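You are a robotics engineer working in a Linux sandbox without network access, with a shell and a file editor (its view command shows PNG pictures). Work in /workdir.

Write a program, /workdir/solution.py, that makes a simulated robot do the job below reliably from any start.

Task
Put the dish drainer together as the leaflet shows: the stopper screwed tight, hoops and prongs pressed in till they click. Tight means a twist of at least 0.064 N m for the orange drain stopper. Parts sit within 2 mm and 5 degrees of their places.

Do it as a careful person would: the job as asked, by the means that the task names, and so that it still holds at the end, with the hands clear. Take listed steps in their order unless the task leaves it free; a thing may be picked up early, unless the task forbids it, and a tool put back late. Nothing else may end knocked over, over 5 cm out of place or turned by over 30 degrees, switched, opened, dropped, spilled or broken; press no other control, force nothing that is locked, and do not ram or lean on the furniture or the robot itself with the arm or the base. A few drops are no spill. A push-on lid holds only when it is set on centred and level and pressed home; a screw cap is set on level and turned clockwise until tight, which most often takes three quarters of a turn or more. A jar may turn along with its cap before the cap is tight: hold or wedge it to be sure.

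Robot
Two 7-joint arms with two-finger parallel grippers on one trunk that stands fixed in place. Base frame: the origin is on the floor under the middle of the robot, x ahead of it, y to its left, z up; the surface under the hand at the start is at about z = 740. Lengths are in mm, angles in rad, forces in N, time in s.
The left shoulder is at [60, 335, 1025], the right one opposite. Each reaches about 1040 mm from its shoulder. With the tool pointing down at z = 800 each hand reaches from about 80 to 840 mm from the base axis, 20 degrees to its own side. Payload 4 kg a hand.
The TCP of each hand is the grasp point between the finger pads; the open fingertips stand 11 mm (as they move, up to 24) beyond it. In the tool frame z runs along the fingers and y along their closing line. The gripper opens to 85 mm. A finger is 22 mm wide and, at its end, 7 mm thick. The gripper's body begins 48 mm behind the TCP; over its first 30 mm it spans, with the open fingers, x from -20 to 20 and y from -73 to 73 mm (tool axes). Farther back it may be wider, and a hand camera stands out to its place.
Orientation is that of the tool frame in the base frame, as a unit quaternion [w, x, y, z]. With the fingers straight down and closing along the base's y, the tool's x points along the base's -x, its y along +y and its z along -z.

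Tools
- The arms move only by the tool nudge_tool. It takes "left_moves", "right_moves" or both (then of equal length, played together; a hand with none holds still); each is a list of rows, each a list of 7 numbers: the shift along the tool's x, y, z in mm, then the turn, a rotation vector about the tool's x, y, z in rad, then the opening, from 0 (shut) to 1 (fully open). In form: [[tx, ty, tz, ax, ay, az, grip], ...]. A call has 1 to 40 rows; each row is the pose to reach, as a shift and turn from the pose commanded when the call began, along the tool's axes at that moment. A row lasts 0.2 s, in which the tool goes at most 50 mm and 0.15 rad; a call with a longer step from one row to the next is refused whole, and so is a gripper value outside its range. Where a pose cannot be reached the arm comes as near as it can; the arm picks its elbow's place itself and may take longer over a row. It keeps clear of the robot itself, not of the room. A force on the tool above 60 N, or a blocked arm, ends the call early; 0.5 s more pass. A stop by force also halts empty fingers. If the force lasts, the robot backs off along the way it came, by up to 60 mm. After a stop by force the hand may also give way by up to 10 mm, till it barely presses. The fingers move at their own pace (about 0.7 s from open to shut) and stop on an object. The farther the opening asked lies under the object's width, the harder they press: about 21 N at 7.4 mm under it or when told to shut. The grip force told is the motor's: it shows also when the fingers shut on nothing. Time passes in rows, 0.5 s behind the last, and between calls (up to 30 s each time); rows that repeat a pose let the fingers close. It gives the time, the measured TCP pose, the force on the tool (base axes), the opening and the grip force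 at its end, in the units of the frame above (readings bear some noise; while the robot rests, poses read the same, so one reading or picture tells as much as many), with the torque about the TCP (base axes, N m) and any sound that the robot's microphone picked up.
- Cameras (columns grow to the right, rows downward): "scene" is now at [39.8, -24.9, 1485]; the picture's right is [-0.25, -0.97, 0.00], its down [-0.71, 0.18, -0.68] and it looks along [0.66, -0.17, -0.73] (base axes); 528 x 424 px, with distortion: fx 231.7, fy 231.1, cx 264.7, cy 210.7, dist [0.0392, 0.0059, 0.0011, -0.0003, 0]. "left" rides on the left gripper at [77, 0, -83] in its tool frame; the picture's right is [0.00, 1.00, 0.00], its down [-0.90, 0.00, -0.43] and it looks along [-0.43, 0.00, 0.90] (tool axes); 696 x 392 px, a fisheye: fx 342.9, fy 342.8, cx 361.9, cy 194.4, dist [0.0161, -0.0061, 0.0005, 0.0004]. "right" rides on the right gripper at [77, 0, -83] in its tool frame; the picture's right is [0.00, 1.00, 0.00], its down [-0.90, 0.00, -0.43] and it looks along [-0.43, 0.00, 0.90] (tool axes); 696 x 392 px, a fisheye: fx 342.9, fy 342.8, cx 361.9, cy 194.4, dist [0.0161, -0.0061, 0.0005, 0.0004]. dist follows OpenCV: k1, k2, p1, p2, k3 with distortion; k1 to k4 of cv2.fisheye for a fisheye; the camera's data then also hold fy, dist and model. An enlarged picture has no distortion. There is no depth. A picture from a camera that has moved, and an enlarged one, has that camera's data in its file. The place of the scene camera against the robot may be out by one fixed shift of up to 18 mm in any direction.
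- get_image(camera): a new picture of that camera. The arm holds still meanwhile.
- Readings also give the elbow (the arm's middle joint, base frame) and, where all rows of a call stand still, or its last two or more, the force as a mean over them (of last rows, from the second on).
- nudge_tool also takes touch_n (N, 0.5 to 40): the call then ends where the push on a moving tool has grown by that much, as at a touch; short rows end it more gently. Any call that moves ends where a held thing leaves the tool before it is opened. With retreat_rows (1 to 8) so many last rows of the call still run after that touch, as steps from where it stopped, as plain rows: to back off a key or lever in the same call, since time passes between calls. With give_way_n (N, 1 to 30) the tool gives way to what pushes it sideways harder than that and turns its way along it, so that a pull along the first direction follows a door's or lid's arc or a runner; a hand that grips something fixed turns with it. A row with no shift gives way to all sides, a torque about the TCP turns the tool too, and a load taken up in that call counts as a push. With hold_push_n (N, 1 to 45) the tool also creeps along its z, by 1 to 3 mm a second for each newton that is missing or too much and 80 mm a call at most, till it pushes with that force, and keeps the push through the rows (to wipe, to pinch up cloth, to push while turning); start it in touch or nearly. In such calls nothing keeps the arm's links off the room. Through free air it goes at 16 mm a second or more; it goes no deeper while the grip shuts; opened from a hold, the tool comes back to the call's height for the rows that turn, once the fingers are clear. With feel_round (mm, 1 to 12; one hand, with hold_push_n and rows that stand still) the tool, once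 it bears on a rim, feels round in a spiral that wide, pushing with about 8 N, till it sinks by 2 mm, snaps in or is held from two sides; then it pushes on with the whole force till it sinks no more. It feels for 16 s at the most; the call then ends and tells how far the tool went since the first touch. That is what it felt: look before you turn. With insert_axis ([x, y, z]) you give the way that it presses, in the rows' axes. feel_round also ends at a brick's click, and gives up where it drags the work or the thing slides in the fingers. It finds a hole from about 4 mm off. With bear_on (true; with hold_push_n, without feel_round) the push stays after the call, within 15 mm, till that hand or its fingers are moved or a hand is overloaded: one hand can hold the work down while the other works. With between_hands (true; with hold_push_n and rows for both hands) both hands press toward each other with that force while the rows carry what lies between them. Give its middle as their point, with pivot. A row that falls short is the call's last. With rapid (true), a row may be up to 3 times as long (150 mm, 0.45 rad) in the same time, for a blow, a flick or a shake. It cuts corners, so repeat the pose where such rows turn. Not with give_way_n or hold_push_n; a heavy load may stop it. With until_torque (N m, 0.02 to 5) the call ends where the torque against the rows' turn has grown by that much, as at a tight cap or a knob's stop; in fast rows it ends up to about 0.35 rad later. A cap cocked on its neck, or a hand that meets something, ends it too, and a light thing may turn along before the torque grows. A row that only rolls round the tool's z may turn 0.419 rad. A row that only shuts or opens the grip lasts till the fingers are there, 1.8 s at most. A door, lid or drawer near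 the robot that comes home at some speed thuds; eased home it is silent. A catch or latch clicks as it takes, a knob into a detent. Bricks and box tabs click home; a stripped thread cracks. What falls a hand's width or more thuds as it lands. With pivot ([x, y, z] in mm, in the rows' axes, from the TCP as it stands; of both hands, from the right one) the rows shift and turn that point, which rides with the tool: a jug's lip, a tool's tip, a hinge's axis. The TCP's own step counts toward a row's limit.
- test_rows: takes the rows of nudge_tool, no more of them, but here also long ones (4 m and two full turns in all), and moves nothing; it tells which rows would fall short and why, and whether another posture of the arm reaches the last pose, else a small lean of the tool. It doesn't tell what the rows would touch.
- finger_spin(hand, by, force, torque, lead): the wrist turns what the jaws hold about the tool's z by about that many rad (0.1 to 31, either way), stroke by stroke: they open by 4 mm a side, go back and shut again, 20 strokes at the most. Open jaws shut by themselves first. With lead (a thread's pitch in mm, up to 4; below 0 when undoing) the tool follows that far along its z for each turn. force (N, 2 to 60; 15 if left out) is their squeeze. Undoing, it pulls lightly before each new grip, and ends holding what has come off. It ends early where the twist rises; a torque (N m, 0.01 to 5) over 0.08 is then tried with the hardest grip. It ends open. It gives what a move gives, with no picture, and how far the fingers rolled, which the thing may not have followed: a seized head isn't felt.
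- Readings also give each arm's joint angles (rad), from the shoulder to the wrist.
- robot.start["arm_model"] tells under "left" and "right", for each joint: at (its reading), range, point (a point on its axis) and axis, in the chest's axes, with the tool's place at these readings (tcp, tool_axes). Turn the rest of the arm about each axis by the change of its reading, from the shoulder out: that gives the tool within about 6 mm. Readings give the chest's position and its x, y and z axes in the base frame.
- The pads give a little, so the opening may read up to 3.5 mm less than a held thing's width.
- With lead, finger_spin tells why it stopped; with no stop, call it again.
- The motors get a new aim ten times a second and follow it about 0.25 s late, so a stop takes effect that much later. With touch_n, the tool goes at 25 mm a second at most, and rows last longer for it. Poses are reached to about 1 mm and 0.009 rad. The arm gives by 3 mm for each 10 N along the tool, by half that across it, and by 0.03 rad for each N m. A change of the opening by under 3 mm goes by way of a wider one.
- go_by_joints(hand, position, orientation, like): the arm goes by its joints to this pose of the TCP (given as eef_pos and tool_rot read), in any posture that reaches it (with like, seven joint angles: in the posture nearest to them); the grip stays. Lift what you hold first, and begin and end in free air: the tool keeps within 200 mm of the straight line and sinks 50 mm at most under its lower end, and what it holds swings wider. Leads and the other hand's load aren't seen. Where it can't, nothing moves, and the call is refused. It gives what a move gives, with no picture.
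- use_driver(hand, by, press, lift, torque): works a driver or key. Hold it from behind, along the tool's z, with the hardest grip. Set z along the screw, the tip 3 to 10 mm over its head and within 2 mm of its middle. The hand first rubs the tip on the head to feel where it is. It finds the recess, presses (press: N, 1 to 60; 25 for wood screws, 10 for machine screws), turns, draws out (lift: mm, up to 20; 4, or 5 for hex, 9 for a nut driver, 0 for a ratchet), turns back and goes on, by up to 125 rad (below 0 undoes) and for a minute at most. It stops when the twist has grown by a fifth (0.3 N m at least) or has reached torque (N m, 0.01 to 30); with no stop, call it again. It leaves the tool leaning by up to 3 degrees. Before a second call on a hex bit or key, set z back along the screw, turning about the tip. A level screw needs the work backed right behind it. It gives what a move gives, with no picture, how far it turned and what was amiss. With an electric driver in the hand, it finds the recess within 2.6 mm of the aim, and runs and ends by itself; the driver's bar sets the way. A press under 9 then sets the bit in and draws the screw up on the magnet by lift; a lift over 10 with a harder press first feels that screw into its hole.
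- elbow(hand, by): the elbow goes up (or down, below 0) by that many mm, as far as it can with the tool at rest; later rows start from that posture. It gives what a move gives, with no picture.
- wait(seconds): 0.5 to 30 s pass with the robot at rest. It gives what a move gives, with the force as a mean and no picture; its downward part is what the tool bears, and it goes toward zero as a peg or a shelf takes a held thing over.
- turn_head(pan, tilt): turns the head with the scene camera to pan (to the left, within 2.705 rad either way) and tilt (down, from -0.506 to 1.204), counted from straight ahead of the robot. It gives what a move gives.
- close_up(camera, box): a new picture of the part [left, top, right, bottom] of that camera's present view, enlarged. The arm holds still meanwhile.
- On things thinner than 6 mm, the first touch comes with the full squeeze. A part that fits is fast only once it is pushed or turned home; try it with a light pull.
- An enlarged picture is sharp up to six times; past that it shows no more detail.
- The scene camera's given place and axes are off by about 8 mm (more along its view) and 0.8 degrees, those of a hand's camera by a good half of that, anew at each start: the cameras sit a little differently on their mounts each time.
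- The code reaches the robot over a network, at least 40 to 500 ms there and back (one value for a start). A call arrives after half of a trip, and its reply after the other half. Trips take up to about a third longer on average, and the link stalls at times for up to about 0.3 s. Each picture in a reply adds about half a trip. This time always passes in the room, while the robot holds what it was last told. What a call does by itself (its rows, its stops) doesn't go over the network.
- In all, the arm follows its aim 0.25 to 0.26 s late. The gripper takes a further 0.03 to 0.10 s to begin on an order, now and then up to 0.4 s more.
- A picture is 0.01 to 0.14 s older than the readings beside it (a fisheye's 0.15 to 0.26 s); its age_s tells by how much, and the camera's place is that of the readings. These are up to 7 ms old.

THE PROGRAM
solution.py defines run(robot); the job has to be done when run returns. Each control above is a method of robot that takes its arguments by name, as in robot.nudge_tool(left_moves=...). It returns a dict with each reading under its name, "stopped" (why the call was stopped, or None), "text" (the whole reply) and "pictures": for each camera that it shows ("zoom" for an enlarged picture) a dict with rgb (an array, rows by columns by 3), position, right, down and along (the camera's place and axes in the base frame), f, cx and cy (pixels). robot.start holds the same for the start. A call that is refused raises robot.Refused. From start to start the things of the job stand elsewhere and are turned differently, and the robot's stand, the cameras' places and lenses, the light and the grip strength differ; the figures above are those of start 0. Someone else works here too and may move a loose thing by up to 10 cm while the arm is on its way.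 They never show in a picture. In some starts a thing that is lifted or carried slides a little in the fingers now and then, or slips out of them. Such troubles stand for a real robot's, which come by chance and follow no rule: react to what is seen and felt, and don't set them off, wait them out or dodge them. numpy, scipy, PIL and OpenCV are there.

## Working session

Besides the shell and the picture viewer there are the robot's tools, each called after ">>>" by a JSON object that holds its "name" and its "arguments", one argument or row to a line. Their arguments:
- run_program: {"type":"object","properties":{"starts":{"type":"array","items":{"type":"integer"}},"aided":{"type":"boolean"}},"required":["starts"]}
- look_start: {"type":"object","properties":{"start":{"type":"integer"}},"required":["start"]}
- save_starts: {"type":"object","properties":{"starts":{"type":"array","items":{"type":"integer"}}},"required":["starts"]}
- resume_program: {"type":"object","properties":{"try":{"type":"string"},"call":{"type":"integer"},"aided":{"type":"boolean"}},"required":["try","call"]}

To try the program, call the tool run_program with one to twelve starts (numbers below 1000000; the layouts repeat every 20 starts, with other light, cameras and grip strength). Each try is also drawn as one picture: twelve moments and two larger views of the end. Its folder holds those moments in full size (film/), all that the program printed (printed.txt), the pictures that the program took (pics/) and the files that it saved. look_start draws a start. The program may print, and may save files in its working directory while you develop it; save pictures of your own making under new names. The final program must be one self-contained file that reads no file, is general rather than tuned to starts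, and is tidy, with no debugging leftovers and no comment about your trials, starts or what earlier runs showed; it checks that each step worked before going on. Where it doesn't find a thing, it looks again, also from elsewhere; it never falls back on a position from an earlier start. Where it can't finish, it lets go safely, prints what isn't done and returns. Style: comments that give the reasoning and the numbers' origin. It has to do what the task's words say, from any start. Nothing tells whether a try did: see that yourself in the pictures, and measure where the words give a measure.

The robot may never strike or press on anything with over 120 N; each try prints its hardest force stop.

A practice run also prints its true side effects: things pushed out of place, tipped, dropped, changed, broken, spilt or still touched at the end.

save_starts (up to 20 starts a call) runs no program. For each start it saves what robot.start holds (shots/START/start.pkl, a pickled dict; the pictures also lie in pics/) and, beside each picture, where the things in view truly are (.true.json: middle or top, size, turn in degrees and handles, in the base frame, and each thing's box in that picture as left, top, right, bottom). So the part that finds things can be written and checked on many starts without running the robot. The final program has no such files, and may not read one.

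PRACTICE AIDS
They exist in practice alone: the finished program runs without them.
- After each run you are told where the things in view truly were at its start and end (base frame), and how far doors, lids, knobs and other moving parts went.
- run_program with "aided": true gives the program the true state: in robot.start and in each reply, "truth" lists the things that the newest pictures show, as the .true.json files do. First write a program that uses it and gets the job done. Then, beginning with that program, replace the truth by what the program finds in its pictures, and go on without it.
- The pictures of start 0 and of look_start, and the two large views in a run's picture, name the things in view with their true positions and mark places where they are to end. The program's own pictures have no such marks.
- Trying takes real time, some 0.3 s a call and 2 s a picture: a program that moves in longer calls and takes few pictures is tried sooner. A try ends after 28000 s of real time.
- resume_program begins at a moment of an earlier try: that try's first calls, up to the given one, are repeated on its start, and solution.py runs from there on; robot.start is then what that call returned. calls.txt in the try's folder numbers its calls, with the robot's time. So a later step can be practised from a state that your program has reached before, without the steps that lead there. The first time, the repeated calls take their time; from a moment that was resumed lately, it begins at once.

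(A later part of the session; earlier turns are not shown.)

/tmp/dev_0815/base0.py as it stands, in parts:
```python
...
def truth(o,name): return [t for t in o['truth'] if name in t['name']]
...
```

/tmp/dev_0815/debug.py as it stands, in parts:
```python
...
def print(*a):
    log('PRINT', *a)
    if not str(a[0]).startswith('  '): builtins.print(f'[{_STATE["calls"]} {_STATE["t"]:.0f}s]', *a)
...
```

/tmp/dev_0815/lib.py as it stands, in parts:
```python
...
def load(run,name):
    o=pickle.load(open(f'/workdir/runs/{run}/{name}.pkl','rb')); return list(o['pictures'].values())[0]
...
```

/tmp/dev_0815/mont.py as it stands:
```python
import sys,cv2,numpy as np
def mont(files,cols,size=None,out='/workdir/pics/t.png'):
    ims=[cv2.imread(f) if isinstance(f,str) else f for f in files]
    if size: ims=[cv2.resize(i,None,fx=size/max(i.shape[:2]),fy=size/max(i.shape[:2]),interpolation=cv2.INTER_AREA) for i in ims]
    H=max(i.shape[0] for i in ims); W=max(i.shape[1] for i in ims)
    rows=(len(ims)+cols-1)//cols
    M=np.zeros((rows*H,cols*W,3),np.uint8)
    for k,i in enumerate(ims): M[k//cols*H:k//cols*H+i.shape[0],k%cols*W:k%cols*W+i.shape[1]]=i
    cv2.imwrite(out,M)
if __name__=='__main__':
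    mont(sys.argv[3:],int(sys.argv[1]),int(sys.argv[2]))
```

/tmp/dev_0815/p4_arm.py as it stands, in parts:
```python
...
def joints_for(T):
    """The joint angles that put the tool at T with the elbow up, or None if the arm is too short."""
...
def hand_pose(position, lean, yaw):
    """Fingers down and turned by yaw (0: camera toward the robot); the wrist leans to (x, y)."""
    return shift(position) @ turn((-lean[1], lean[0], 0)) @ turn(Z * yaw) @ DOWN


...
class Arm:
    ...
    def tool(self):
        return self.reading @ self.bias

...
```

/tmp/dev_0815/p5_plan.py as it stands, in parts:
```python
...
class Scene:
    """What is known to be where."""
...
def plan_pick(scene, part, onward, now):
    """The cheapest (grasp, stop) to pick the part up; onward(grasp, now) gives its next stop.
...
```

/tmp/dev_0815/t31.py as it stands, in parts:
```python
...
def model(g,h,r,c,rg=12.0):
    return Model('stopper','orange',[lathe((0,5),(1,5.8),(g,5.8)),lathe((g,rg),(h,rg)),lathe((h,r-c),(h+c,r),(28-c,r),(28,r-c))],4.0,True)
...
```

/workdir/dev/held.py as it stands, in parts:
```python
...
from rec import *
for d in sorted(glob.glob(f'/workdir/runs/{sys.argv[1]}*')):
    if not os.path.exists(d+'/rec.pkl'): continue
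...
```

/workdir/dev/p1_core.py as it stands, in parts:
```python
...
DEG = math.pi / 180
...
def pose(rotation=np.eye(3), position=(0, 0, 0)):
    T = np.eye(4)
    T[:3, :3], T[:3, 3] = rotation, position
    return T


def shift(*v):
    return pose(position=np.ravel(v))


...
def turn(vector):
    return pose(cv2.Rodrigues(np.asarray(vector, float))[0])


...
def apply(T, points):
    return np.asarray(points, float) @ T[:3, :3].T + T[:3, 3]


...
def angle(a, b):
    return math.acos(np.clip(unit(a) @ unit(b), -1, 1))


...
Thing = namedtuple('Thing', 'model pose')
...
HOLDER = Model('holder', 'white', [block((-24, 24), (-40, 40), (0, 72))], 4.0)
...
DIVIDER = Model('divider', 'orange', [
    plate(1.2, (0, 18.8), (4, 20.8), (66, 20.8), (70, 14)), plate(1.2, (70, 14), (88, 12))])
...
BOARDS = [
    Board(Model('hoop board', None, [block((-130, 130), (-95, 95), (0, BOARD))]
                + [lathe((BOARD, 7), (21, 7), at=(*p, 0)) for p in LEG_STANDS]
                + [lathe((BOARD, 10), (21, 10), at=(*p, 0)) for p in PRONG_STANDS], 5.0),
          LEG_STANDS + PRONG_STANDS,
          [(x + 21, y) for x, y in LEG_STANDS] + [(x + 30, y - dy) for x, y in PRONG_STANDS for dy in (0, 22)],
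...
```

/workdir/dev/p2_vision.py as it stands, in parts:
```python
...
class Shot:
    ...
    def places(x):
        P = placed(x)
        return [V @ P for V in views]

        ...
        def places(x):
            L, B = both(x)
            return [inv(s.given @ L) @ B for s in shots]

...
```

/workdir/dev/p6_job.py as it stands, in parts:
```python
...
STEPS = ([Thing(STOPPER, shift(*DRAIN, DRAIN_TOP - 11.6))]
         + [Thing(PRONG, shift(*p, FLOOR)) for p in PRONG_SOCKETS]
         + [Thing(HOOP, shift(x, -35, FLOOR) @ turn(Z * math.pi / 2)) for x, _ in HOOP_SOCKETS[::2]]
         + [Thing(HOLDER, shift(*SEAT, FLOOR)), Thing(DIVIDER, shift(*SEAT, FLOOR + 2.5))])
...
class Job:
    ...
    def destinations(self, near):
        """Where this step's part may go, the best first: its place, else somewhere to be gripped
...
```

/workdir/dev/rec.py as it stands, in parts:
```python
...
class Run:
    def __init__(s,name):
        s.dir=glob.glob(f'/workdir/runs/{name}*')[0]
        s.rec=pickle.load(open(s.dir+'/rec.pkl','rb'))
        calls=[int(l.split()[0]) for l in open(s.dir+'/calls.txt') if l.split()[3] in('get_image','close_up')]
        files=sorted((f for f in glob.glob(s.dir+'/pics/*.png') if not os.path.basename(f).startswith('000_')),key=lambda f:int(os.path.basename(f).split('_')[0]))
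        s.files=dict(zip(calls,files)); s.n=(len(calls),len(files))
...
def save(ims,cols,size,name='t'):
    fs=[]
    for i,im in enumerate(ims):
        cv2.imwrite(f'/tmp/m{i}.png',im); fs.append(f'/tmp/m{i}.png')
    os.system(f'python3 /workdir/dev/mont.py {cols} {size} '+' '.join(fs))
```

View /workdir/runs/027_start244/film.png

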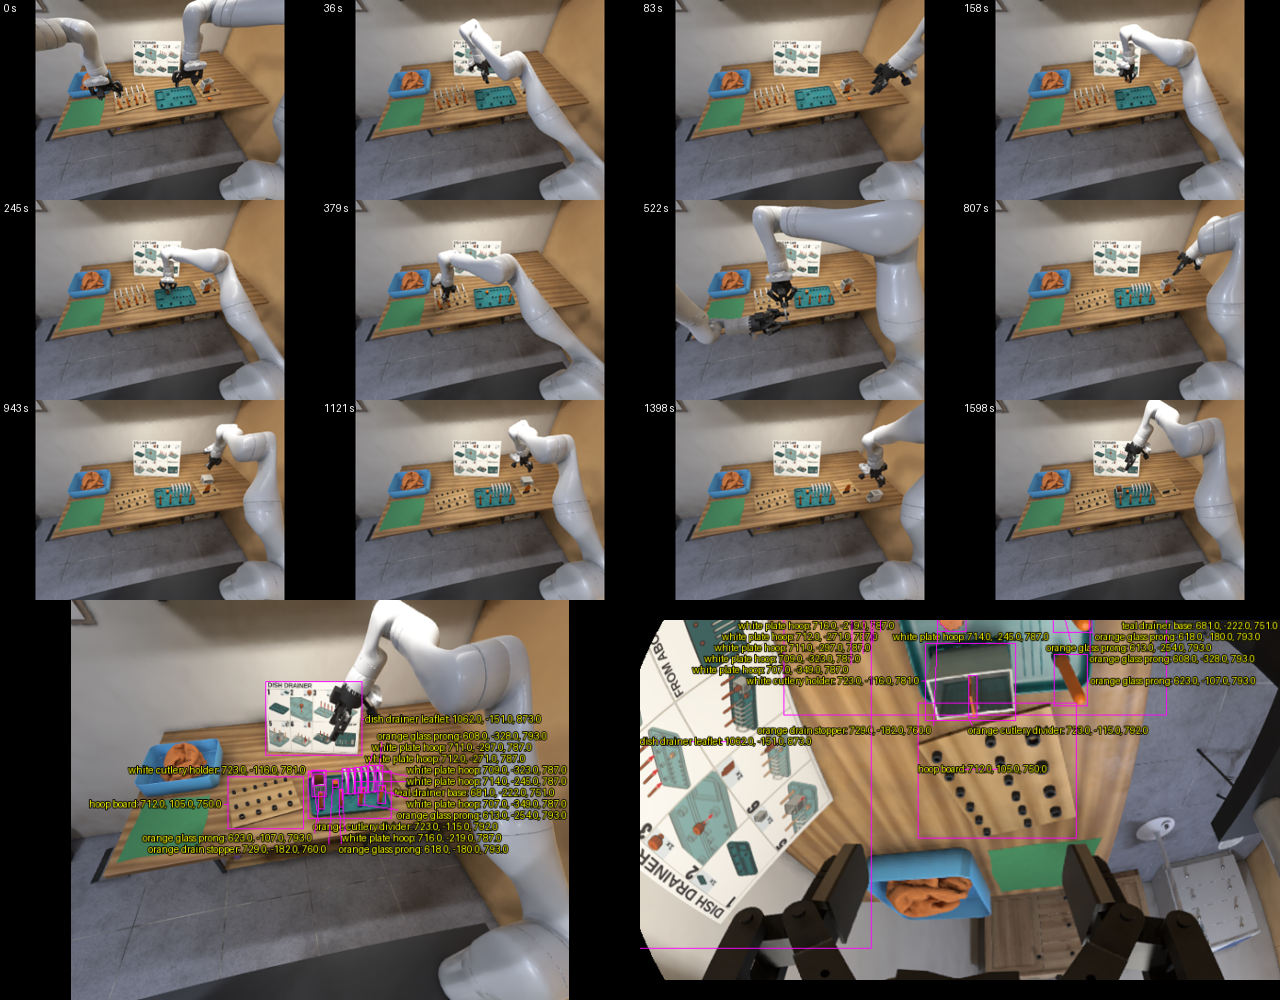

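```bash
cd /workdir/dev; export OMP_NUM_THREADS=1 OPENBLAS_NUM_THREADS=1; cat > t90.py <<'E'
# python3 t90.py RUN T0 T1 SIZE [step] : pictures of a final-build run between two robot times
from lib import *
import json
from rec import save
d=glob.glob(f'/workdir/runs/{sys.argv[1]}*')[0]
calls=[(int(l.split()[0]),float(l.split()[1])) for l in open(d+'/calls.txt') if l.split()[3] in('get_image','close_up')]
files=sorted((f for f in glob.glob(d+'/pics/*.png') if not os.path.basename(f).startswith('000_')),key=lambda f:int(os.path.basename(f).split('_')[0]))
sel=[(c,t,f) for (c,t),f in zip(calls,files) if float(sys.argv[2])<=t<=float(sys.argv[3])][::int(sys.argv[5]) if len(sys.argv)>5 else 1][:12]
ims=[]
for c,t,f in sel:
    im=cv2.imread(f); cv2.putText(im,f'{c} {t:.0f}s',(8,34),0,1.1,(255,0,255),2); ims.append(im)
print(len(calls),len(files),[(c,t) for c,t,f in sel]); save(ims,4,int(sys.argv[4]))
E
awk '$2>770 && $2<850' ../runs/027_start244/calls.txt | awk '{printf "%s:%s:%s ",$1,$2,substr($4,1,3)}'; python3 t90.py 027_start244 785 880 400
```

```text
452:770.1:nud 453:776.0:nud 454:781.6:nud 455:782.9:nud 456:784.0:wai 457:784.1:get 458:784.2:clo 459:789.0:nud 460:790.0:wai 461:790.1:get 462:790.2:clo 463:791.5:nud 464:795.5:nud 465:796.6:nud 466:798.8:nud 467:799.9:wai 468:799.9:get 469:800.0:clo 470:806.6:nud 471:808.0:elb 472:809.0:nud 473:810.0:wai 474:810.1:clo 475:814.5:nud 476:815.6:wai 477:815.7:clo 478:819.9:nud 479:821.0:wai 480:821.0:clo 481:827.0:nud 482:828.0:wai 483:828.1:clo 484:831.5:nud 485:832.5:nud 486:833.5:nud 487:834.5:nud 488:836.3:nud 489:838.2:nud 490:839.8:nud 491:842.2:nud 492:845.0:nud 493:846.0:wai 494:846.1:get 495:846.2:clo 496:848.1:nud 497:849.1:wai 498:849.2:get 246 246 [(461, 790.1), (462, 790.2), (468, 799.9), (469, 800.0), (474, 810.1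), (477, 815.7), (480, 821.0), (483, 828.1), (494, 846.1), (495, 846.2), (498, 849.2), (501, 852.3)]
```

View /workdir/pics/t.png

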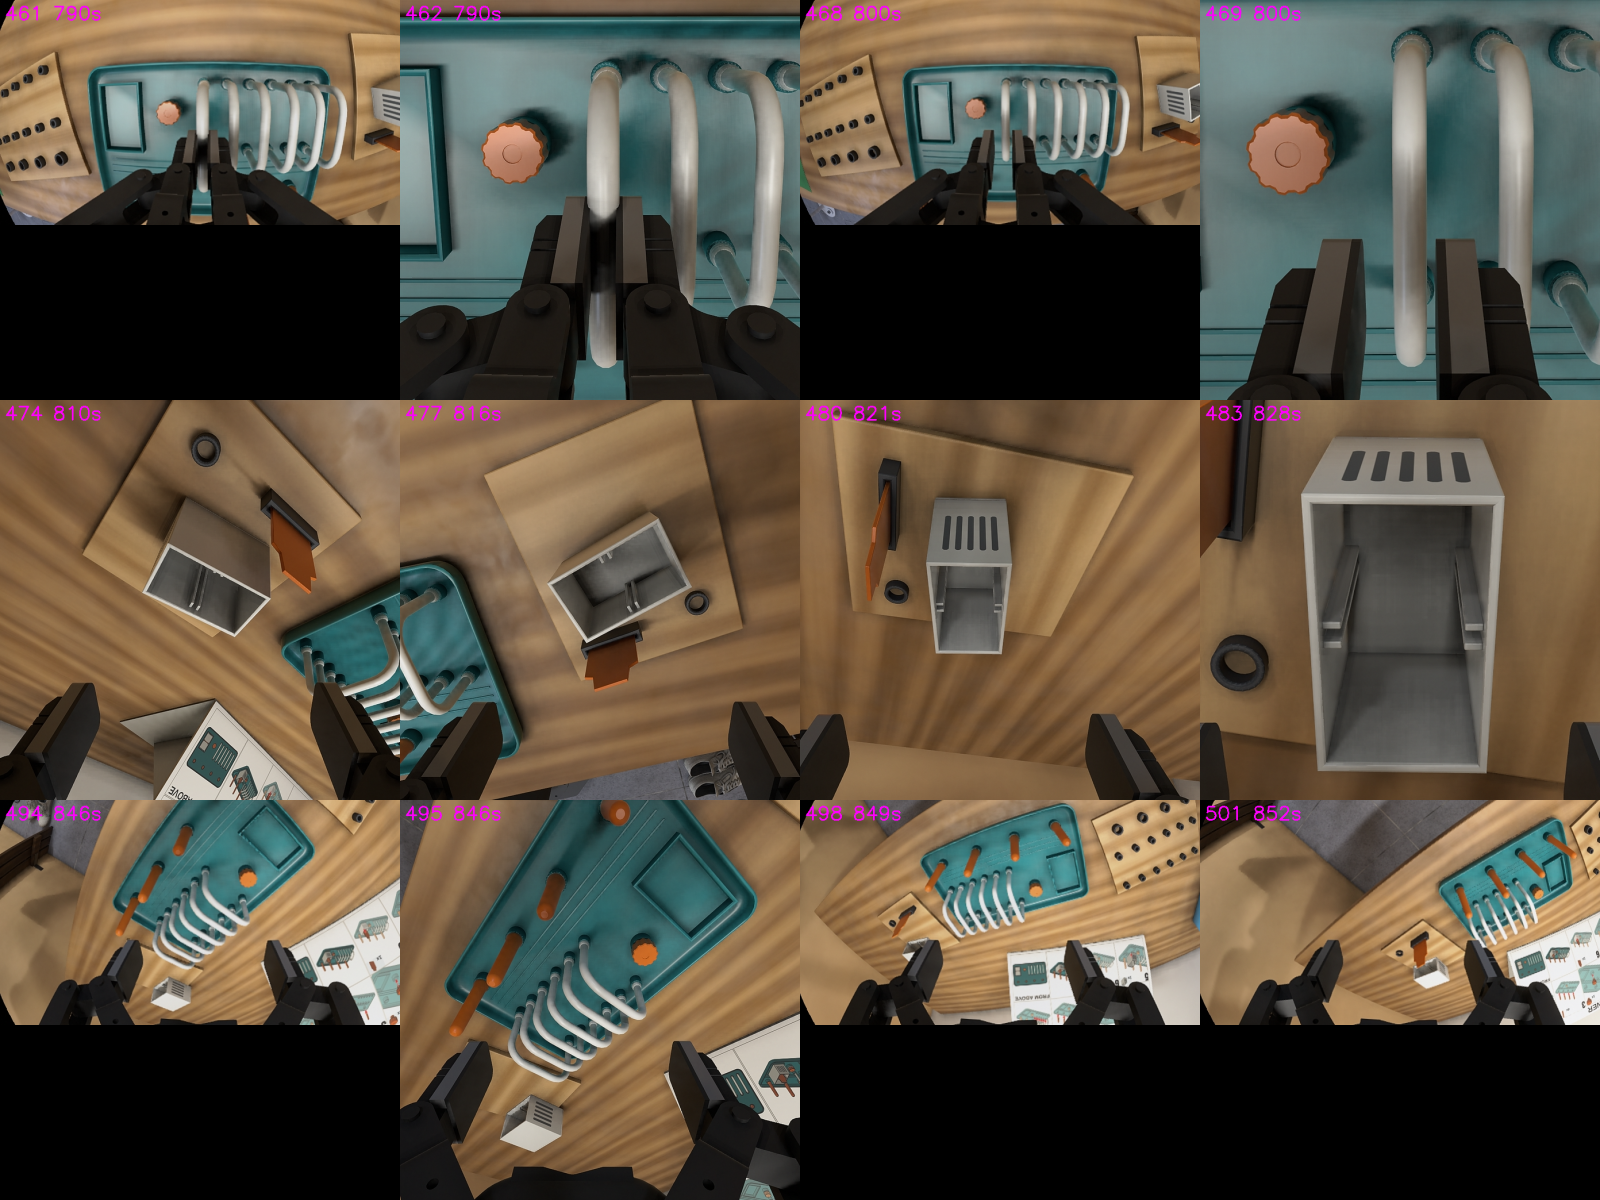

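```bash
cd /workdir/dev; export OMP_NUM_THREADS=1 OPENBLAS_NUM_THREADS=1; grep -h "plan holder" ../runs/0{17,21,22}_start{64,84,224}/log.txt 2>/dev/null | cut -c1-220; cat > t91.py <<'E'
from lib import *
import json
d='/workdir/runs/027_start244'
calls=[int(l.split()[0]) for l in open(d+'/calls.txt') if l.split()[3] in('get_image','close_up')]
files=sorted((f for f in glob.glob(d+'/pics/*.png') if not os.path.basename(f).startswith('000_')),key=lambda f:int(os.path.basename(f).split('_')[0]))
F=dict(zip(calls,files))
j=json.load(open(F[483][:-4]+'.json')); print({k:v for k,v in j.items() if k!='rgb'})
sc=Scene(); sc.base=shift(681,-222,740)@turn(Z*86*DEG); sc.fitted=STEPS[:11]
T=shift(731,-507,749)@turn(Z*15*DEG)@turn(Z*math.pi/2); part=Thing(HOLDER,T)
B=shift(735,-515,740)@turn(Z*-85*DEG)
sc.loose=[part,Thing(DIVIDER,B@BOARDS[1].places[0].pose)]; sc.obstacles=[Thing(BOARDS[1].model,B)]
job=Job.__new__(Job); job.scene=sc
for yaw in (0,math.pi/2):
  part=Thing(HOLDER,T@turn(Z*yaw)); sc.loose[0]=part
  r=plan_pick(sc,part,next(job.destinations(part)),hand_pose((500,-300,900),(0,0),math.pi))
  if r:
    g,st=r; G=st.pose@g.tool; print(g.tool[:3,3].round(),round(angle(g.tool[:3,2],-Z)/DEG),g.width,round(g.cost,2),st.cost,st.gap,G[:3,3].round(),joints_for(G).round(2))
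E
python3 t91.py; sed -n '481,493p' ../runs/027_start244/calls.txt
```

```text
[ 479  954.5] plan holder [731.2, -507.8, 784.5] tilt 0.0 yaw -165.1 to_place 0.7s grasp [0.0, 0.0, 65.9] tilt 0 cost 0.00 pick 0.65 gap 56
[ 597 1063.5] plan holder [731.8, -506.5, 784.9] tilt 0.0 yaw 14.7 to_place 0.3s grasp [0.0, -7.0, 75.9] tilt 0 cost 0.70 pick 0.19 gap 64
{'position': [710.2, -430.8, 973.7], 'right': [0.9644, 0.2645, -0.0039], 'down': [0.24, -0.8692, 0.4324], 'along': [0.1111, -0.418, -0.9016], 'f': 1255.3, 'cx': 371.7, 'cy': 410.1, 'age_s': 0.176}
[ 0. -2. 66.] 15 48 0.13 0.069878665414165 64 [ 729. -507.  815.] [-0.32  0.97  0.    1.1  -0.19  0.86  0.68]
[ 0.  0. 66.] 0 48 0.0 0.6501773269082877 56 [ 731. -507.  815.] [-0.25  1.16  0.    0.63 -0.    1.35 -1.06]
481 827.0 s nudge_tool
482 828.0 s wait
483 828.1 s close_up
484 831.5 s nudge_tool
485 832.5 s nudge_tool
486 833.5 s nudge_tool
487 834.5 s nudge_tool
488 836.3 s nudge_tool
489 838.2 s nudge_tool
490 839.8 s nudge_tool
491 842.2 s nudge_tool
492 845.0 s nudge_tool
493 846.0 s wait
```

```bash
cd /workdir; cat > solution.py <<'E'
def show(tag, o):
    print(tag, o.get('right_eef_pos'), o.get('right_finger_gap'), o.get('right_wrist_force'), o.get('stopped'))
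    for t in o.get('truth') or []:
        if 'holder' in t['name'] or 'divider' in t['name']: print('   ', t['name'], t['centre'], t.get('tilt'), t.get('yaw'))
def run(robot):
    show('start', robot.start); print(robot.start.get('text', '')[:400])
    show('pic', robot.get_image(camera='right'))
    show('shut', robot.nudge_tool(right_moves=[[0]*7]*2))
    show('pic', robot.get_image(camera='right'))
E
```

```text
(no output)
```

>>> {"name": "resume_program", "arguments": {
  "try": "027_start244",
  "call": 488,
  "aided": true
}}

```text
start 244: the program ran to its end; ended at 839 s after 3 calls; force stops 0; side effects: none; picture: runs/028_start244/film.png
truly, at the start (base frame, mm): teal drainer base middle [672.0, -226.0, 751.0], turned 89.0 degrees; white cutlery holder middle [731.0, -507.0, 785.0], turned 15.0 degrees; orange cutlery divider middle [670.0, -484.0, 793.0], turned -85.0 degrees; white plate hoop middle [731.0, 214.0, 791.0], turned -81.0 degrees; white plate hoop middle [737.0, 172.0, 791.0], turned -81.0 degrees; white plate hoop middle [744.0, 131.0, 791.0], turned -81.0 degrees; white plate hoop middle [750.0, 89.0, 791.0], turned -81.0 degrees; white plate hoop middle [757.0, 48.0, 791.0], turned -81.0 degrees; white plate hoop middle [763.0, 6.0, 791.0], turned -81.0 degrees; orange glass prong middle [639.0, 184.0, 797.0], turned 99.0 degrees; orange glass prong middle [649.0, 125.0, 797.0], turned 99.0 degrees; orange glass prong middle [658.0, 66.0, 797.0], turned 99.0 degrees; orange glass prong middle [667.0, 6.0, 797.0], turned 99.0 degrees; orange drain stopper middle [596.0, -476.0, 754.0], turned -75.0 degrees; hoop board middle [712.0, 105.0, 750.0], turned -81.0 degrees; dish cloth middle [666.0, 444.0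, 740.0], its own corners [[538.0, 574.0, 741.0], [534.0, 325.0, 741.0], [787.0, 318.0, 741.0], [791.0, 568.0, 741.0]], 100% lying open
truly, at the end (base frame, mm): teal drainer base middle [681.0, -222.0, 751.0], turned 86.0 degrees; white cutlery holder middle [776.0, -547.0, 773.0], turned -142.0 degrees; orange cutlery divider middle [670.0, -484.0, 793.0], turned -85.0 degrees; white plate hoop middle [716.0, -219.0, 787.0], turned 86.0 degrees; white plate hoop middle [714.0, -245.0, 787.0], turned -94.0 degrees; white plate hoop middle [713.0, -271.0, 787.0], turned -94.0 degrees; white plate hoop middle [711.0, -297.0, 787.0], turned -94.0 degrees; white plate hoop middle [709.0, -323.0, 787.0], turned -94.0 degrees; white plate hoop middle [707.0, -349.0, 787.0], turned -94.0 degrees; orange glass prong middle [624.0, -107.0, 793.0], turned 100.0 degrees; orange glass prong middle [619.0, -180.0, 793.0], turned 100.0 degrees; orange glass prong middle [613.0, -254.0, 793.0], turned 100.0 degrees; orange glass prong middle [608.0, -328.0, 793.0], turned 100.0 degrees; orange drain stopper middle [729.0, -182.0, 760.0], turned -61.0 degrees; fittings board middle [733.0, -514.0, 754.0], turned -85.0 degrees
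start [730.6, -504.9, 819.4] 68.5 [-0.1, 0.9, 4.1] None
    white cutlery holder [776.0, -542.0, 791.0] 20 14.0
    orange cutlery divider [670.0, -484.0, 793.0] 0 -85.0
t: 836.3
left_eef_pos: [365.9, 589.2, 1120.6]
left_tool_rot: [0.0, 1.0, -0.002, -0.003]
left_wrist_force: [-0.3, 0.5, 0.4]
left_torque: [0.02, -0.01, 0.02]
left_finger_gap: 38.4
left_finger_force: 0.0
left_joint angles: [-0.581, 0.208, 0.157, 1.384, -0.028, 1.555, 0.738]
left_elbow: [129.3, 379.1, 1436.2]
right_eef_pos: [730.6, -504.9, 819.4]
right_tool_rot: [0.0, 0.611, 0.792, -0.003]
right_wrist
pic None None None None
    white cutlery holder [776.0, -542.0, 791.0] 20 14.0
    orange cutlery divider [670.0, -484.0, 793.0] 0 -85.0
shut [729.8, -504.6, 817.2] 0.1 [-0.7, -0.2, 0.0] None
    white cutlery holder [776.0, -547.0, 773.0] 90 -142.0
    orange cutlery divider [670.0, -484.0, 793.0] 0 -85.0
pic None None None None
    white cutlery holder [776.0, -547.0, 773.0] 90 -142.0
    orange cutlery divider [670.0, -484.0, 793.0] 0 -85.0
```

```bash
cd /workdir; cp /tmp/solution_final_0930.py solution.py; ls -d runs/028*; ls runs/028*/pics | tail -3
```

```text
runs/028_start244
538_right.png
540_right.json
540_right.png
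```

```bash
cd /workdir/dev; export OMP_NUM_THREADS=1 OPENBLAS_NUM_THREADS=1
cat > endcheck.py <<'E'
# stdin lines: start basex basey yaw | x y z ... (13 parts, any order)
from lib import *
for l in sys.stdin:
    a,b=l.split('|'); n,x,y,yaw=a.split(); P=np.array(b.split(),float).reshape(-1,3); best=None
    for dy in np.arange(-.5,.51,.1):        # the yaw is told to 1 degree
        B=shift(float(x),float(y),740)@turn(Z*(float(yaw)+dy)*DEG); W=np.array([apply(B@T,m.centre) for m,T in STEPS])
        e=np.linalg.norm(W[:,None]-P[None],axis=2).min(1)
        if best is None or (e**2).sum()<(best**2).sum(): best=e
    print(n,len(P),'worst %.1f mm'%best.max(),STEPS[best.argmax()].model.name)
E
python3 endcheck.py <<'E'
255 404 -201 -86|378 -311 781 378 -311 792 370 -209 787 368 -183 787 366 -157 787 364 -131 787 362 -105 787 360 -79 787 478 -307 793 472 -233 793 466 -160 793 461 -86 793 363 -248 760
257 497 -211 89|534 -103 781 534 -103 792 532 -206 787 532 -232 787 532 -258 787 531 -284 787 531 -310 787 531 -336 787 434 -99 793 433 -173 793 432 -247 793 431 -321 793 543 -168 760
258 500 -217 1|609 -251 781 609 -251 792 479 -253 787 453 -253 787 427 -253 787 401 -254 787 505 -252 787 375 -254 787 610 -150 793 536 -152 793 462 -153 793 388 -154 793 544 -262 760
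259 596 -192 -180|488 -158 781 489 -159 792 591 -157 787 617 -157 787 643 -157 787 669 -157 787 695 -156 787 721 -156 787 485 -258 793 559 -257 793 633 -257 793 707 -256 793 553 -147 760
244 681 -222 86|723 -116 781 723 -115 792 716 -219 787 714 -245 787 712 -271 787 711 -297 787 709 -323 787 707 -349 787 623 -107 793 618 -180 793 613 -254 793 608 -328 793 729 -182 760
240 687 -245 66|764 -161 781 764 -160 792 721 -255 787 711 -279 787 700 -303 787 689 -326 787 679 -350 787 668 -374 787 674 -118 793 643 -185 793 613 -253 793 583 -320 793 746 -225 760
250 484 -256 171|383 -203 781 383 -204 792 485 -220 787 510 -225 787 536 -229 787 561 -233 787 587 -237 787 613 -242 787 364 -301 793 437 -314 793 509 -326 793 582 -338 793 449 -204 760
E
cd /workdir; cmp solution.py runs/027_start255/solution.py && echo same final file
```

```text
255 13 worst 1.0 mm prong
257 13 worst 1.0 mm divider
258 13 worst 0.9 mm divider
259 13 worst 1.8 mm divider
244 13 worst 1.7 mm divider
240 13 worst 1.3 mm divider
250 13 worst 0.9 mm hoop
same final file
```

>>> {"name": "run_program", "arguments": {
  "starts": [241,245,252,247,248,251,243]
}}

```text
start 241: the program ran to its end; ended at 3511 s after 2025 calls; force stops 0; side effects: drainer hoop on the floor; picture: runs/029_start241/film.png
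truly, at the start (base frame, mm): teal drainer base middle [587.0, -243.0, 751.0], turned 83.0 degrees; white cutlery holder middle [368.0, -366.0, 776.0], turned -65.0 degrees; orange cutlery divider middle [429.0, -488.0, 793.0], turned -91.0 degrees; white plate hoop middle [544.0, 236.0, 791.0], turned -86.0 degrees; white plate hoop middle [547.0, 195.0, 791.0], turned -86.0 degrees; white plate hoop middle [550.0, 153.0, 791.0], turned -86.0 degrees; white plate hoop middle [553.0, 111.0, 791.0], turned -86.0 degrees; white plate hoop middle [556.0, 69.0, 791.0], turned -86.0 degrees; white plate hoop middle [559.0, 27.0, 791.0], turned -86.0 degrees; orange glass prong middle [451.0, 215.0, 797.0], turned 94.0 degrees; orange glass prong middle [455.0, 155.0, 797.0], turned 94.0 degrees; orange glass prong middle [459.0, 95.0, 797.0], turned 94.0 degrees; orange glass prong middle [463.0, 35.0, 797.0], turned 94.0 degrees; orange drain stopper middle [618.0, -460.0, 754.0], turned 31.0 degrees; hoop board middle [517.0, 129.0, 750.0], turned -86.0 degrees; dish cloth middle [466.0, 444.0, 740.0], its own corners [[338.0, 574.0, 741.0], [334.0, 325.0, 741.0], [587.0, 318.0, 741.0], [591.0, 568.0, 741.0]], 100% lying open
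truly, at the end (base frame, mm): teal drainer base middle [574.0, -253.0, 751.0], turned 83.0 degrees; white cutlery holder middle [368.0, -366.0, 776.0], turned -65.0 degrees; orange cutlery divider middle [429.0, -488.0, 793.0], turned -91.0 degrees; white plate hoop middle [606.0, -278.0, 787.0], turned -97.0 degrees; white plate hoop middle [603.0, -303.0, 787.0], turned -97.0 degrees; white plate hoop middle [-427.0, -480.0, 5.0], turned 113.0 degrees; white plate hoop middle [600.0, -329.0, 787.0], turned -97.0 degrees; white plate hoop middle [597.0, -355.0, 787.0], turned -97.0 degrees; white plate hoop middle [594.0, -381.0, 787.0], turned -97.0 degrees; orange glass prong middle [522.0, -135.0, 793.0], turned 97.0 degrees; orange glass prong middle [514.0, -208.0, 793.0], turned 71.0 degrees; orange glass prong middle [505.0, -282.0, 793.0], turned 97.0 degrees; orange glass prong middle [496.0, -355.0, 793.0], turned 90.0 degrees; orange drain stopper middle [624.0, -215.0, 760.0], turned 36.0 degrees; dish drainer leaflet middle [857.0, -287.0, 873.0], turned -85.0 degrees; fittings board middle [488.0, -524.0, 754.0], turned -91.0 degrees
Looking again: the hoop has left the fingers.
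Looking again: the hoop is not where it was.
Looking again: no hoop is seen where it can be gripped.
Looking again: no hoop is seen where it can be gripped.
Looking again: no hoop is seen where it can be gripped.
Looking again: no hoop is seen where it can be gripped.
Looking again: no hoop is seen where it can be gripped.
Looking again: no hoop is seen where it can be gripped.
Looking again: no hoop is seen where it can be gripped.
Looking again: no hoop is seen where it can be gripped.
Looking again: no hoop is seen where it can be gripped.
Looking again: no hoop is seen where it can be gripped.
Looking again: no hoop is seen where it can be gripped.
Looking again: no hoop is seen where it can be gripped.
Looking again: no hoop is seen where it can be gripped.
Looking again: no hoop is seen where it can be gripped.
Looking again: no hoop is seen where it can be gripped.
Not done: hoop, holder, divider.

start 245: the program ran to its end; ended at 922 s after 545 calls; force stops 0; side effects: none; picture: runs/029_start245/film.png
truly, at the start (base frame, mm): teal drainer base middle [409.0, -186.0, 751.0], turned 179.0 degrees; white cutlery holder middle [408.0, -478.0, 785.0], turned -128.0 degrees; orange cutlery divider middle [333.0, -387.0, 793.0], turned -98.0 degrees; white plate hoop middle [427.0, 263.0, 791.0], turned -83.0 degrees; white plate hoop middle [431.0, 221.0, 791.0], turned -83.0 degrees; white plate hoop middle [436.0, 180.0, 791.0], turned -83.0 degrees; white plate hoop middle [441.0, 138.0, 791.0], turned -83.0 degrees; white plate hoop middle [446.0, 96.0, 791.0], turned -83.0 degrees; white plate hoop middle [451.0, 54.0, 791.0], turned -83.0 degrees; orange glass prong middle [334.0, 237.0, 797.0], turned 97.0 degrees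; orange glass prong middle [341.0, 178.0, 797.0], turned 97.0 degrees; orange glass prong middle [348.0, 118.0, 797.0], turned 97.0 degrees; orange glass prong middle [354.0, 59.0, 797.0], turned 97.0 degrees; orange drain stopper middle [386.0, -327.0, 753.0], turned -15.0 degrees; hoop board middle [404.0, 155.0, 750.0], turned -83.0 degrees; dish drainer leaflet middle [783.0, -235.0, 873.0], turned -96.0 degrees
truly, at the end (base frame, mm): teal drainer base middle [400.0, -181.0, 751.0], turned 178.0 degrees; white cutlery holder middle [293.0, -142.0, 781.0], turned 178.0 degrees; orange cutlery divider middle [293.0, -142.0, 792.0], turned -2.0 degrees; white plate hoop middle [396.0, -146.0, 787.0], turned 178.0 degrees; white plate hoop middle [422.0, -147.0, 787.0], turned -2.0 degrees; white plate hoop middle [448.0, -148.0, 787.0], turned -2.0 degrees; white plate hoop middle [474.0, -149.0, 787.0], turned -2.0 degrees; white plate hoop middle [500.0, -149.0, 787.0], turned -2.0 degrees; white plate hoop middle [526.0, -150.0, 787.0], turned -2.0 degrees; orange glass prong middle [287.0, -243.0, 793.0], turned -16.0 degrees; orange glass prong middle [361.0, -245.0, 793.0], turned 104.0 degrees; orange glass prong middle [435.0, -247.0, 793.0], turned 104.0 degrees; orange glass prong middle [509.0, -250.0, 793.0], turned 103.0 degrees; orange drain stopper middle [359.0, -135.0, 760.0], turned 12.0 degrees; dish cloth middle [366.0, 494.0, 740.0], its own corners [[239.0, 624.0, 741.0], [234.0, 375.0, 741.0], [487.0, 368.0, 741.0], [491.0, 617.0, 741.0]], 100% lying open; hoop board middle [403.0, 155.0, 750.0], turned -83.0 degrees
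The dish drainer is put together.

start 252: the program ran to its end; ended at 1095 s after 544 calls; force stops 0; side effects: none; picture: runs/029_start252/film.png
truly, at the start (base frame, mm): teal drainer base middle [465.0, -210.0, 751.0], turned -81.0 degrees; white cutlery holder middle [382.0, -500.0, 785.0], turned 3.0 degrees; orange cutlery divider middle [327.0, -517.0, 793.0], turned -74.0 degrees; white plate hoop middle [444.0, 211.0, 791.0], turned -100.0 degrees; white plate hoop middle [437.0, 169.0, 791.0], turned -100.0 degrees; white plate hoop middle [429.0, 128.0, 791.0], turned -100.0 degrees; white plate hoop middle [422.0, 87.0, 791.0], turned -100.0 degrees; white plate hoop middle [414.0, 45.0, 791.0], turned -100.0 degrees; white plate hoop middle [407.0, 4.0, 791.0], turned -100.0 degrees; orange glass prong middle [348.0, 213.0, 797.0], turned 80.0 degrees; orange glass prong middle [337.0, 154.0, 797.0], turned 80.0 degrees; orange glass prong middle [327.0, 95.0, 797.0], turned 80.0 degrees; orange glass prong middle [316.0, 36.0, 797.0], turned 80.0 degrees; orange drain stopper middle [501.0, -508.0, 752.0], turned -107.0 degrees; orange t-shirt middle [661.0, 429.0, 775.0], its own corners (two of the hem, then the upper outer ends) [[633.0, 395.0, 746.0], [644.0, 453.0, 745.0], [629.0, 515.0, 745.0], [698.0, 381.0, 745.0]], the middle of its top edge [677.0, 486.0, 766.0], 20% lying open; blue washing tub middle [650.0, 430.0, 775.0], turned -90.0 degrees
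truly, at the end (base frame, mm): teal drainer base middle [463.0, -209.0, 751.0], turned -80.0 degrees; white cutlery holder middle [447.0, -321.0, 781.0], turned 100.0 degrees; orange cutlery divider middle [447.0, -320.0, 792.0], turned -80.0 degrees; white plate hoop middle [429.0, -220.0, 787.0], turned -80.0 degrees; white plate hoop middle [425.0, -194.0, 787.0], turned -80.0 degrees; white plate hoop middle [421.0, -168.0, 787.0], turned -80.0 degrees; white plate hoop middle [416.0, -143.0, 787.0], turned -80.0 degrees; white plate hoop middle [412.0, -117.0, 787.0], turned -80.0 degrees; white plate hoop middle [407.0, -92.0, 787.0], turned 100.0 degrees; orange glass prong middle [546.0, -307.0, 793.0], turned 85.0 degrees; orange glass prong middle [534.0, -234.0, 793.0], turned 85.0 degrees; orange glass prong middle [521.0, -161.0, 793.0], turned 85.0 degrees; orange glass prong middle [508.0, -88.0, 793.0], turned 85.0 degrees; orange drain stopper middle [426.0, -259.0, 760.0], turned -46.0 degrees; fittings board middle [395.0, -534.0, 754.0], turned -74.0 degrees; dish cloth middle [366.0, 444.0, 740.0], its own corners [[238.0, 574.0, 741.0], [234.0, 325.0, 741.0], [487.0, 318.0, 741.0], [491.0, 568.0, 741.0]], 100% lying open
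The dish drainer is put together.

start 247: the program ran to its end; ended at 1524 s after 738 calls; force stops 0; side effects: none; picture: runs/029_start247/film.png
truly, at the start (base frame, mm): teal drainer base middle [495.0, -194.0, 751.0], turned 179.0 degrees; white cutlery holder middle [580.0, -476.0, 776.0], turned -161.0 degrees; orange cutlery divider middle [380.0, -430.0, 793.0], turned -93.0 degrees; white plate hoop middle [471.0, 279.0, 791.0], turned -88.0 degrees; white plate hoop middle [473.0, 237.0, 791.0], turned -88.0 degrees; white plate hoop middle [474.0, 196.0, 791.0], turned -88.0 degrees; white plate hoop middle [476.0, 154.0, 791.0], turned -88.0 degrees; white plate hoop middle [477.0, 112.0, 791.0], turned -88.0 degrees; white plate hoop middle [479.0, 70.0, 791.0], turned -88.0 degrees; orange glass prong middle [377.0, 261.0, 797.0], turned 92.0 degrees; orange glass prong middle [379.0, 201.0, 797.0], turned 92.0 degrees; orange glass prong middle [381.0, 141.0, 797.0], turned 92.0 degrees; orange glass prong middle [383.0, 81.0, 797.0], turned 92.0 degrees; orange drain stopper middle [516.0, -416.0, 763.0], turned 82.0 degrees; hoop board middle [440.0, 173.0, 750.0], turned -88.0 degrees; dish drainer leaflet middle [808.0, -53.0, 873.0], turned -94.0 degrees
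truly, at the end (base frame, mm): teal drainer base middle [494.0, -200.0, 751.0], turned 179.0 degrees; white cutlery holder middle [386.0, -164.0, 781.0], turned 179.0 degrees; orange cutlery divider middle [385.0, -165.0, 792.0], turned 179.0 degrees; white plate hoop middle [516.0, -165.0, 787.0], turned -1.0 degrees; white plate hoop middle [490.0, -165.0, 787.0], turned -1.0 degrees; white plate hoop middle [542.0, -165.0, 787.0], turned 0.0 degrees; white plate hoop middle [568.0, -165.0, 787.0], turned 0.0 degrees; white plate hoop middle [594.0, -166.0, 787.0], turned 0.0 degrees; white plate hoop middle [620.0, -166.0, 787.0], turned -1.0 degrees; orange glass prong middle [383.0, -264.0, 793.0], turned 90.0 degrees; orange glass prong middle [457.0, -264.0, 793.0], turned 90.0 degrees; orange glass prong middle [531.0, -265.0, 793.0], turned 91.0 degrees; orange glass prong middle [605.0, -266.0, 793.0], turned 90.0 degrees; orange drain stopper middle [452.0, -154.0, 760.0], turned 96.0 degrees; dish cloth middle [416.0, 494.0, 740.0], its own corners [[289.0, 624.0, 741.0], [284.0, 375.0, 741.0], [537.0, 368.0, 741.0], [541.0, 617.0, 741.0]], 100% lying open; hoop board middle [439.0, 173.0, 750.0], turned -88.0 degrees
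Looking again: the hoop has left the fingers.
Looking again: the holder has left the fingers.
The dish drainer is put together.

start 248: the program ran to its end; ended at 1088 s after 553 calls; force stops 0; side effects: none; picture: runs/029_start248/film.png
truly, at the start (base frame, mm): teal drainer base middle [475.0, -277.0, 751.0], turned -19.0 degrees; white cutlery holder middle [519.0, -607.0, 782.0], turned 81.0 degrees; orange cutlery divider middle [330.0, -538.0, 793.0], turned -83.0 degrees; white plate hoop middle [441.0, 187.0, 791.0], turned -94.0 degrees; white plate hoop middle [438.0, 145.0, 791.0], turned -94.0 degrees; white plate hoop middle [436.0, 104.0, 791.0], turned -94.0 degrees; white plate hoop middle [433.0, 62.0, 791.0], turned -94.0 degrees; white plate hoop middle [430.0, 20.0, 791.0], turned -94.0 degrees; white plate hoop middle [428.0, -22.0, 791.0], turned -94.0 degrees; orange glass prong middle [345.0, 178.0, 797.0], turned 86.0 degrees; orange glass prong middle [341.0, 119.0, 797.0], turned 86.0 degrees; orange glass prong middle [338.0, 59.0, 797.0], turned 86.0 degrees; orange glass prong middle [334.0, -1.0, 797.0], turned 86.0 degrees; orange drain stopper middle [251.0, -444.0, 754.0], turned 14.0 degrees; dish drainer leaflet middle [781.0, -279.0, 873.0], turned -88.0 degrees; hoop board middle [399.0, 85.0, 750.0], turned -94.0 degrees
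truly, at the end (base frame, mm): teal drainer base middle [464.0, -283.0, 751.0], turned -18.0 degrees; white cutlery holder middle [556.0, -351.0, 781.0], turned 162.0 degrees; orange cutlery divider middle [556.0, -352.0, 792.0], turned 162.0 degrees; white plate hoop middle [458.0, -318.0, 787.0], turned -18.0 degrees; white plate hoop middle [433.0, -310.0, 787.0], turned -18.0 degrees; white plate hoop middle [408.0, -301.0, 787.0], turned -19.0 degrees; white plate hoop middle [384.0, -293.0, 787.0], turned -18.0 degrees; white plate hoop middle [359.0, -285.0, 787.0], turned 161.0 degrees; white plate hoop middle [334.0, -277.0, 787.0], turned 162.0 degrees; orange glass prong middle [590.0, -257.0, 793.0], turned 86.0 degrees; orange glass prong middle [519.0, -233.0, 793.0], turned 84.0 degrees; orange glass prong middle [449.0, -210.0, 793.0], turned 86.0 degrees; orange glass prong middle [379.0, -186.0, 793.0], turned 86.0 degrees; orange drain stopper middle [490.0, -339.0, 760.0], turned 32.0 degrees; dish drainer leaflet middle [781.0, -279.0, 873.0], turned -88.0 degrees; fittings board middle [393.0, -566.0, 754.0], turned -83.0 degrees
The dish drainer is put together.

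start 251: the program ran to its end; ended at 942 s after 552 calls; force stops 0; side effects: none; picture: runs/029_start251/film.png
truly, at the start (base frame, mm): teal drainer base middle [417.0, -297.0, 751.0], turned 156.0 degrees; white cutlery holder middle [412.0, -701.0, 782.0], turned 129.0 degrees; orange cutlery divider middle [336.0, -536.0, 793.0], turned -106.0 degrees; white plate hoop middle [411.0, 179.0, 791.0], turned -86.0 degrees; white plate hoop middle [414.0, 137.0, 791.0], turned -86.0 degrees; white plate hoop middle [417.0, 95.0, 791.0], turned -86.0 degrees; white plate hoop middle [420.0, 54.0, 791.0], turned -86.0 degrees; white plate hoop middle [423.0, 12.0, 791.0], turned -86.0 degrees; white plate hoop middle [426.0, -30.0, 791.0], turned -86.0 degrees; orange glass prong middle [317.0, 157.0, 797.0], turned 94.0 degrees; orange glass prong middle [322.0, 98.0, 797.0], turned 94.0 degrees; orange glass prong middle [326.0, 38.0, 797.0], turned 94.0 degrees; orange glass prong middle [330.0, -22.0, 797.0], turned 94.0 degrees; orange drain stopper middle [237.0, -550.0, 754.0], turned -101.0 degrees; hoop board middle [384.0, 72.0, 750.0], turned -86.0 degrees; dish drainer leaflet middle [773.0, -350.0, 873.0], turned -84.0 degrees
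truly, at the end (base frame, mm): teal drainer base middle [427.0, -317.0, 751.0], turned 155.0 degrees; white cutlery holder middle [345.0, -239.0, 781.0], turned 155.0 degrees; orange cutlery divider middle [344.0, -239.0, 792.0], turned 155.0 degrees; white plate hoop middle [437.0, -283.0, 787.0], turned -26.0 degrees; white plate hoop middle [461.0, -294.0, 787.0], turned -25.0 degrees; white plate hoop middle [484.0, -305.0, 787.0], turned -26.0 degrees; white plate hoop middle [508.0, -317.0, 787.0], turned -25.0 degrees; white plate hoop middle [531.0, -328.0, 787.0], turned -25.0 degrees; white plate hoop middle [555.0, -339.0, 787.0], turned -25.0 degrees; orange glass prong middle [299.0, -328.0, 793.0], turned -51.0 degrees; orange glass prong middle [366.0, -360.0, 793.0], turned 109.0 degrees; orange glass prong middle [433.0, -391.0, 793.0], turned 94.0 degrees; orange glass prong middle [500.0, -423.0, 793.0], turned 70.0 degrees; orange drain stopper middle [407.0, -258.0, 760.0], turned -107.0 degrees; fittings board middle [385.0, -587.0, 754.0], turned -106.0 degrees; dish cloth middle [366.0, 394.0, 740.0], its own corners [[238.0, 524.0, 741.0], [234.0, 275.0, 741.0], [487.0, 268.0, 741.0], [491.0, 518.0, 741.0]], 100% lying open
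The dish drainer is put together.

start 243: the program ran to its end; ended at 1245 s after 710 calls; force stops 0; side effects: none; picture: runs/029_start243/film.png
truly, at the start (base frame, mm): teal drainer base middle [391.0, -167.0, 751.0], turned 86.0 degrees; white cutlery holder middle [516.0, -391.0, 785.0], turned 72.0 degrees; orange cutlery divider middle [379.0, -424.0, 793.0], turned -88.0 degrees; white plate hoop middle [447.0, 266.0, 791.0], turned -76.0 degrees; white plate hoop middle [457.0, 225.0, 791.0], turned -76.0 degrees; white plate hoop middle [466.0, 185.0, 791.0], turned -76.0 degrees; white plate hoop middle [476.0, 144.0, 791.0], turned -76.0 degrees; white plate hoop middle [486.0, 103.0, 791.0], turned -76.0 degrees; white plate hoop middle [496.0, 62.0, 791.0], turned -76.0 degrees; orange glass prong middle [358.0, 229.0, 797.0], turned 104.0 degrees; orange glass prong middle [372.0, 171.0, 797.0], turned 104.0 degrees; orange glass prong middle [386.0, 113.0, 797.0], turned 104.0 degrees; orange glass prong middle [400.0, 54.0, 797.0], turned 104.0 degrees; orange drain stopper middle [411.0, -423.0, 763.0], turned 82.0 degrees; hoop board middle [437.0, 156.0, 750.0], turned -76.0 degrees; dish cloth middle [416.0, 494.0, 740.0], its own corners [[289.0, 624.0, 741.0], [284.0, 375.0, 741.0], [537.0, 368.0, 741.0], [541.0, 617.0, 741.0]], 100% lying open
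truly, at the end (base frame, mm): teal drainer base middle [402.0, -157.0, 751.0], turned 87.0 degrees; white cutlery holder middle [442.0, -51.0, 781.0], turned 88.0 degrees; orange cutlery divider middle [442.0, -51.0, 792.0], turned -92.0 degrees; white plate hoop middle [436.0, -179.0, 787.0], turned 87.0 degrees; white plate hoop middle [435.0, -205.0, 787.0], turned -93.0 degrees; white plate hoop middle [434.0, -231.0, 787.0], turned -93.0 degrees; white plate hoop middle [433.0, -257.0, 787.0], turned -93.0 degrees; white plate hoop middle [432.0, -283.0, 787.0], turned 87.0 degrees; white plate hoop middle [438.0, -153.0, 787.0], turned -93.0 degrees; orange glass prong middle [342.0, -43.0, 793.0], turned 103.0 degrees; orange glass prong middle [339.0, -117.0, 793.0], turned 103.0 degrees; orange glass prong middle [336.0, -191.0, 793.0], turned 103.0 degrees; orange glass prong middle [333.0, -265.0, 793.0], turned -32.0 degrees; orange drain stopper middle [449.0, -116.0, 760.0], turned 103.0 degrees; hoop board middle [436.0, 155.0, 750.0], turned -76.0 degrees; dish cloth middle [416.0, 494.0, 740.0], its own corners [[289.0, 624.0, 741.0], [284.0, 375.0, 741.0], [537.0, 368.0, 741.0], [541.0, 617.0, 741.0]], 100% lying open
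Looking again: the hoop has left the fingers.
The dish drainer is put together.
```

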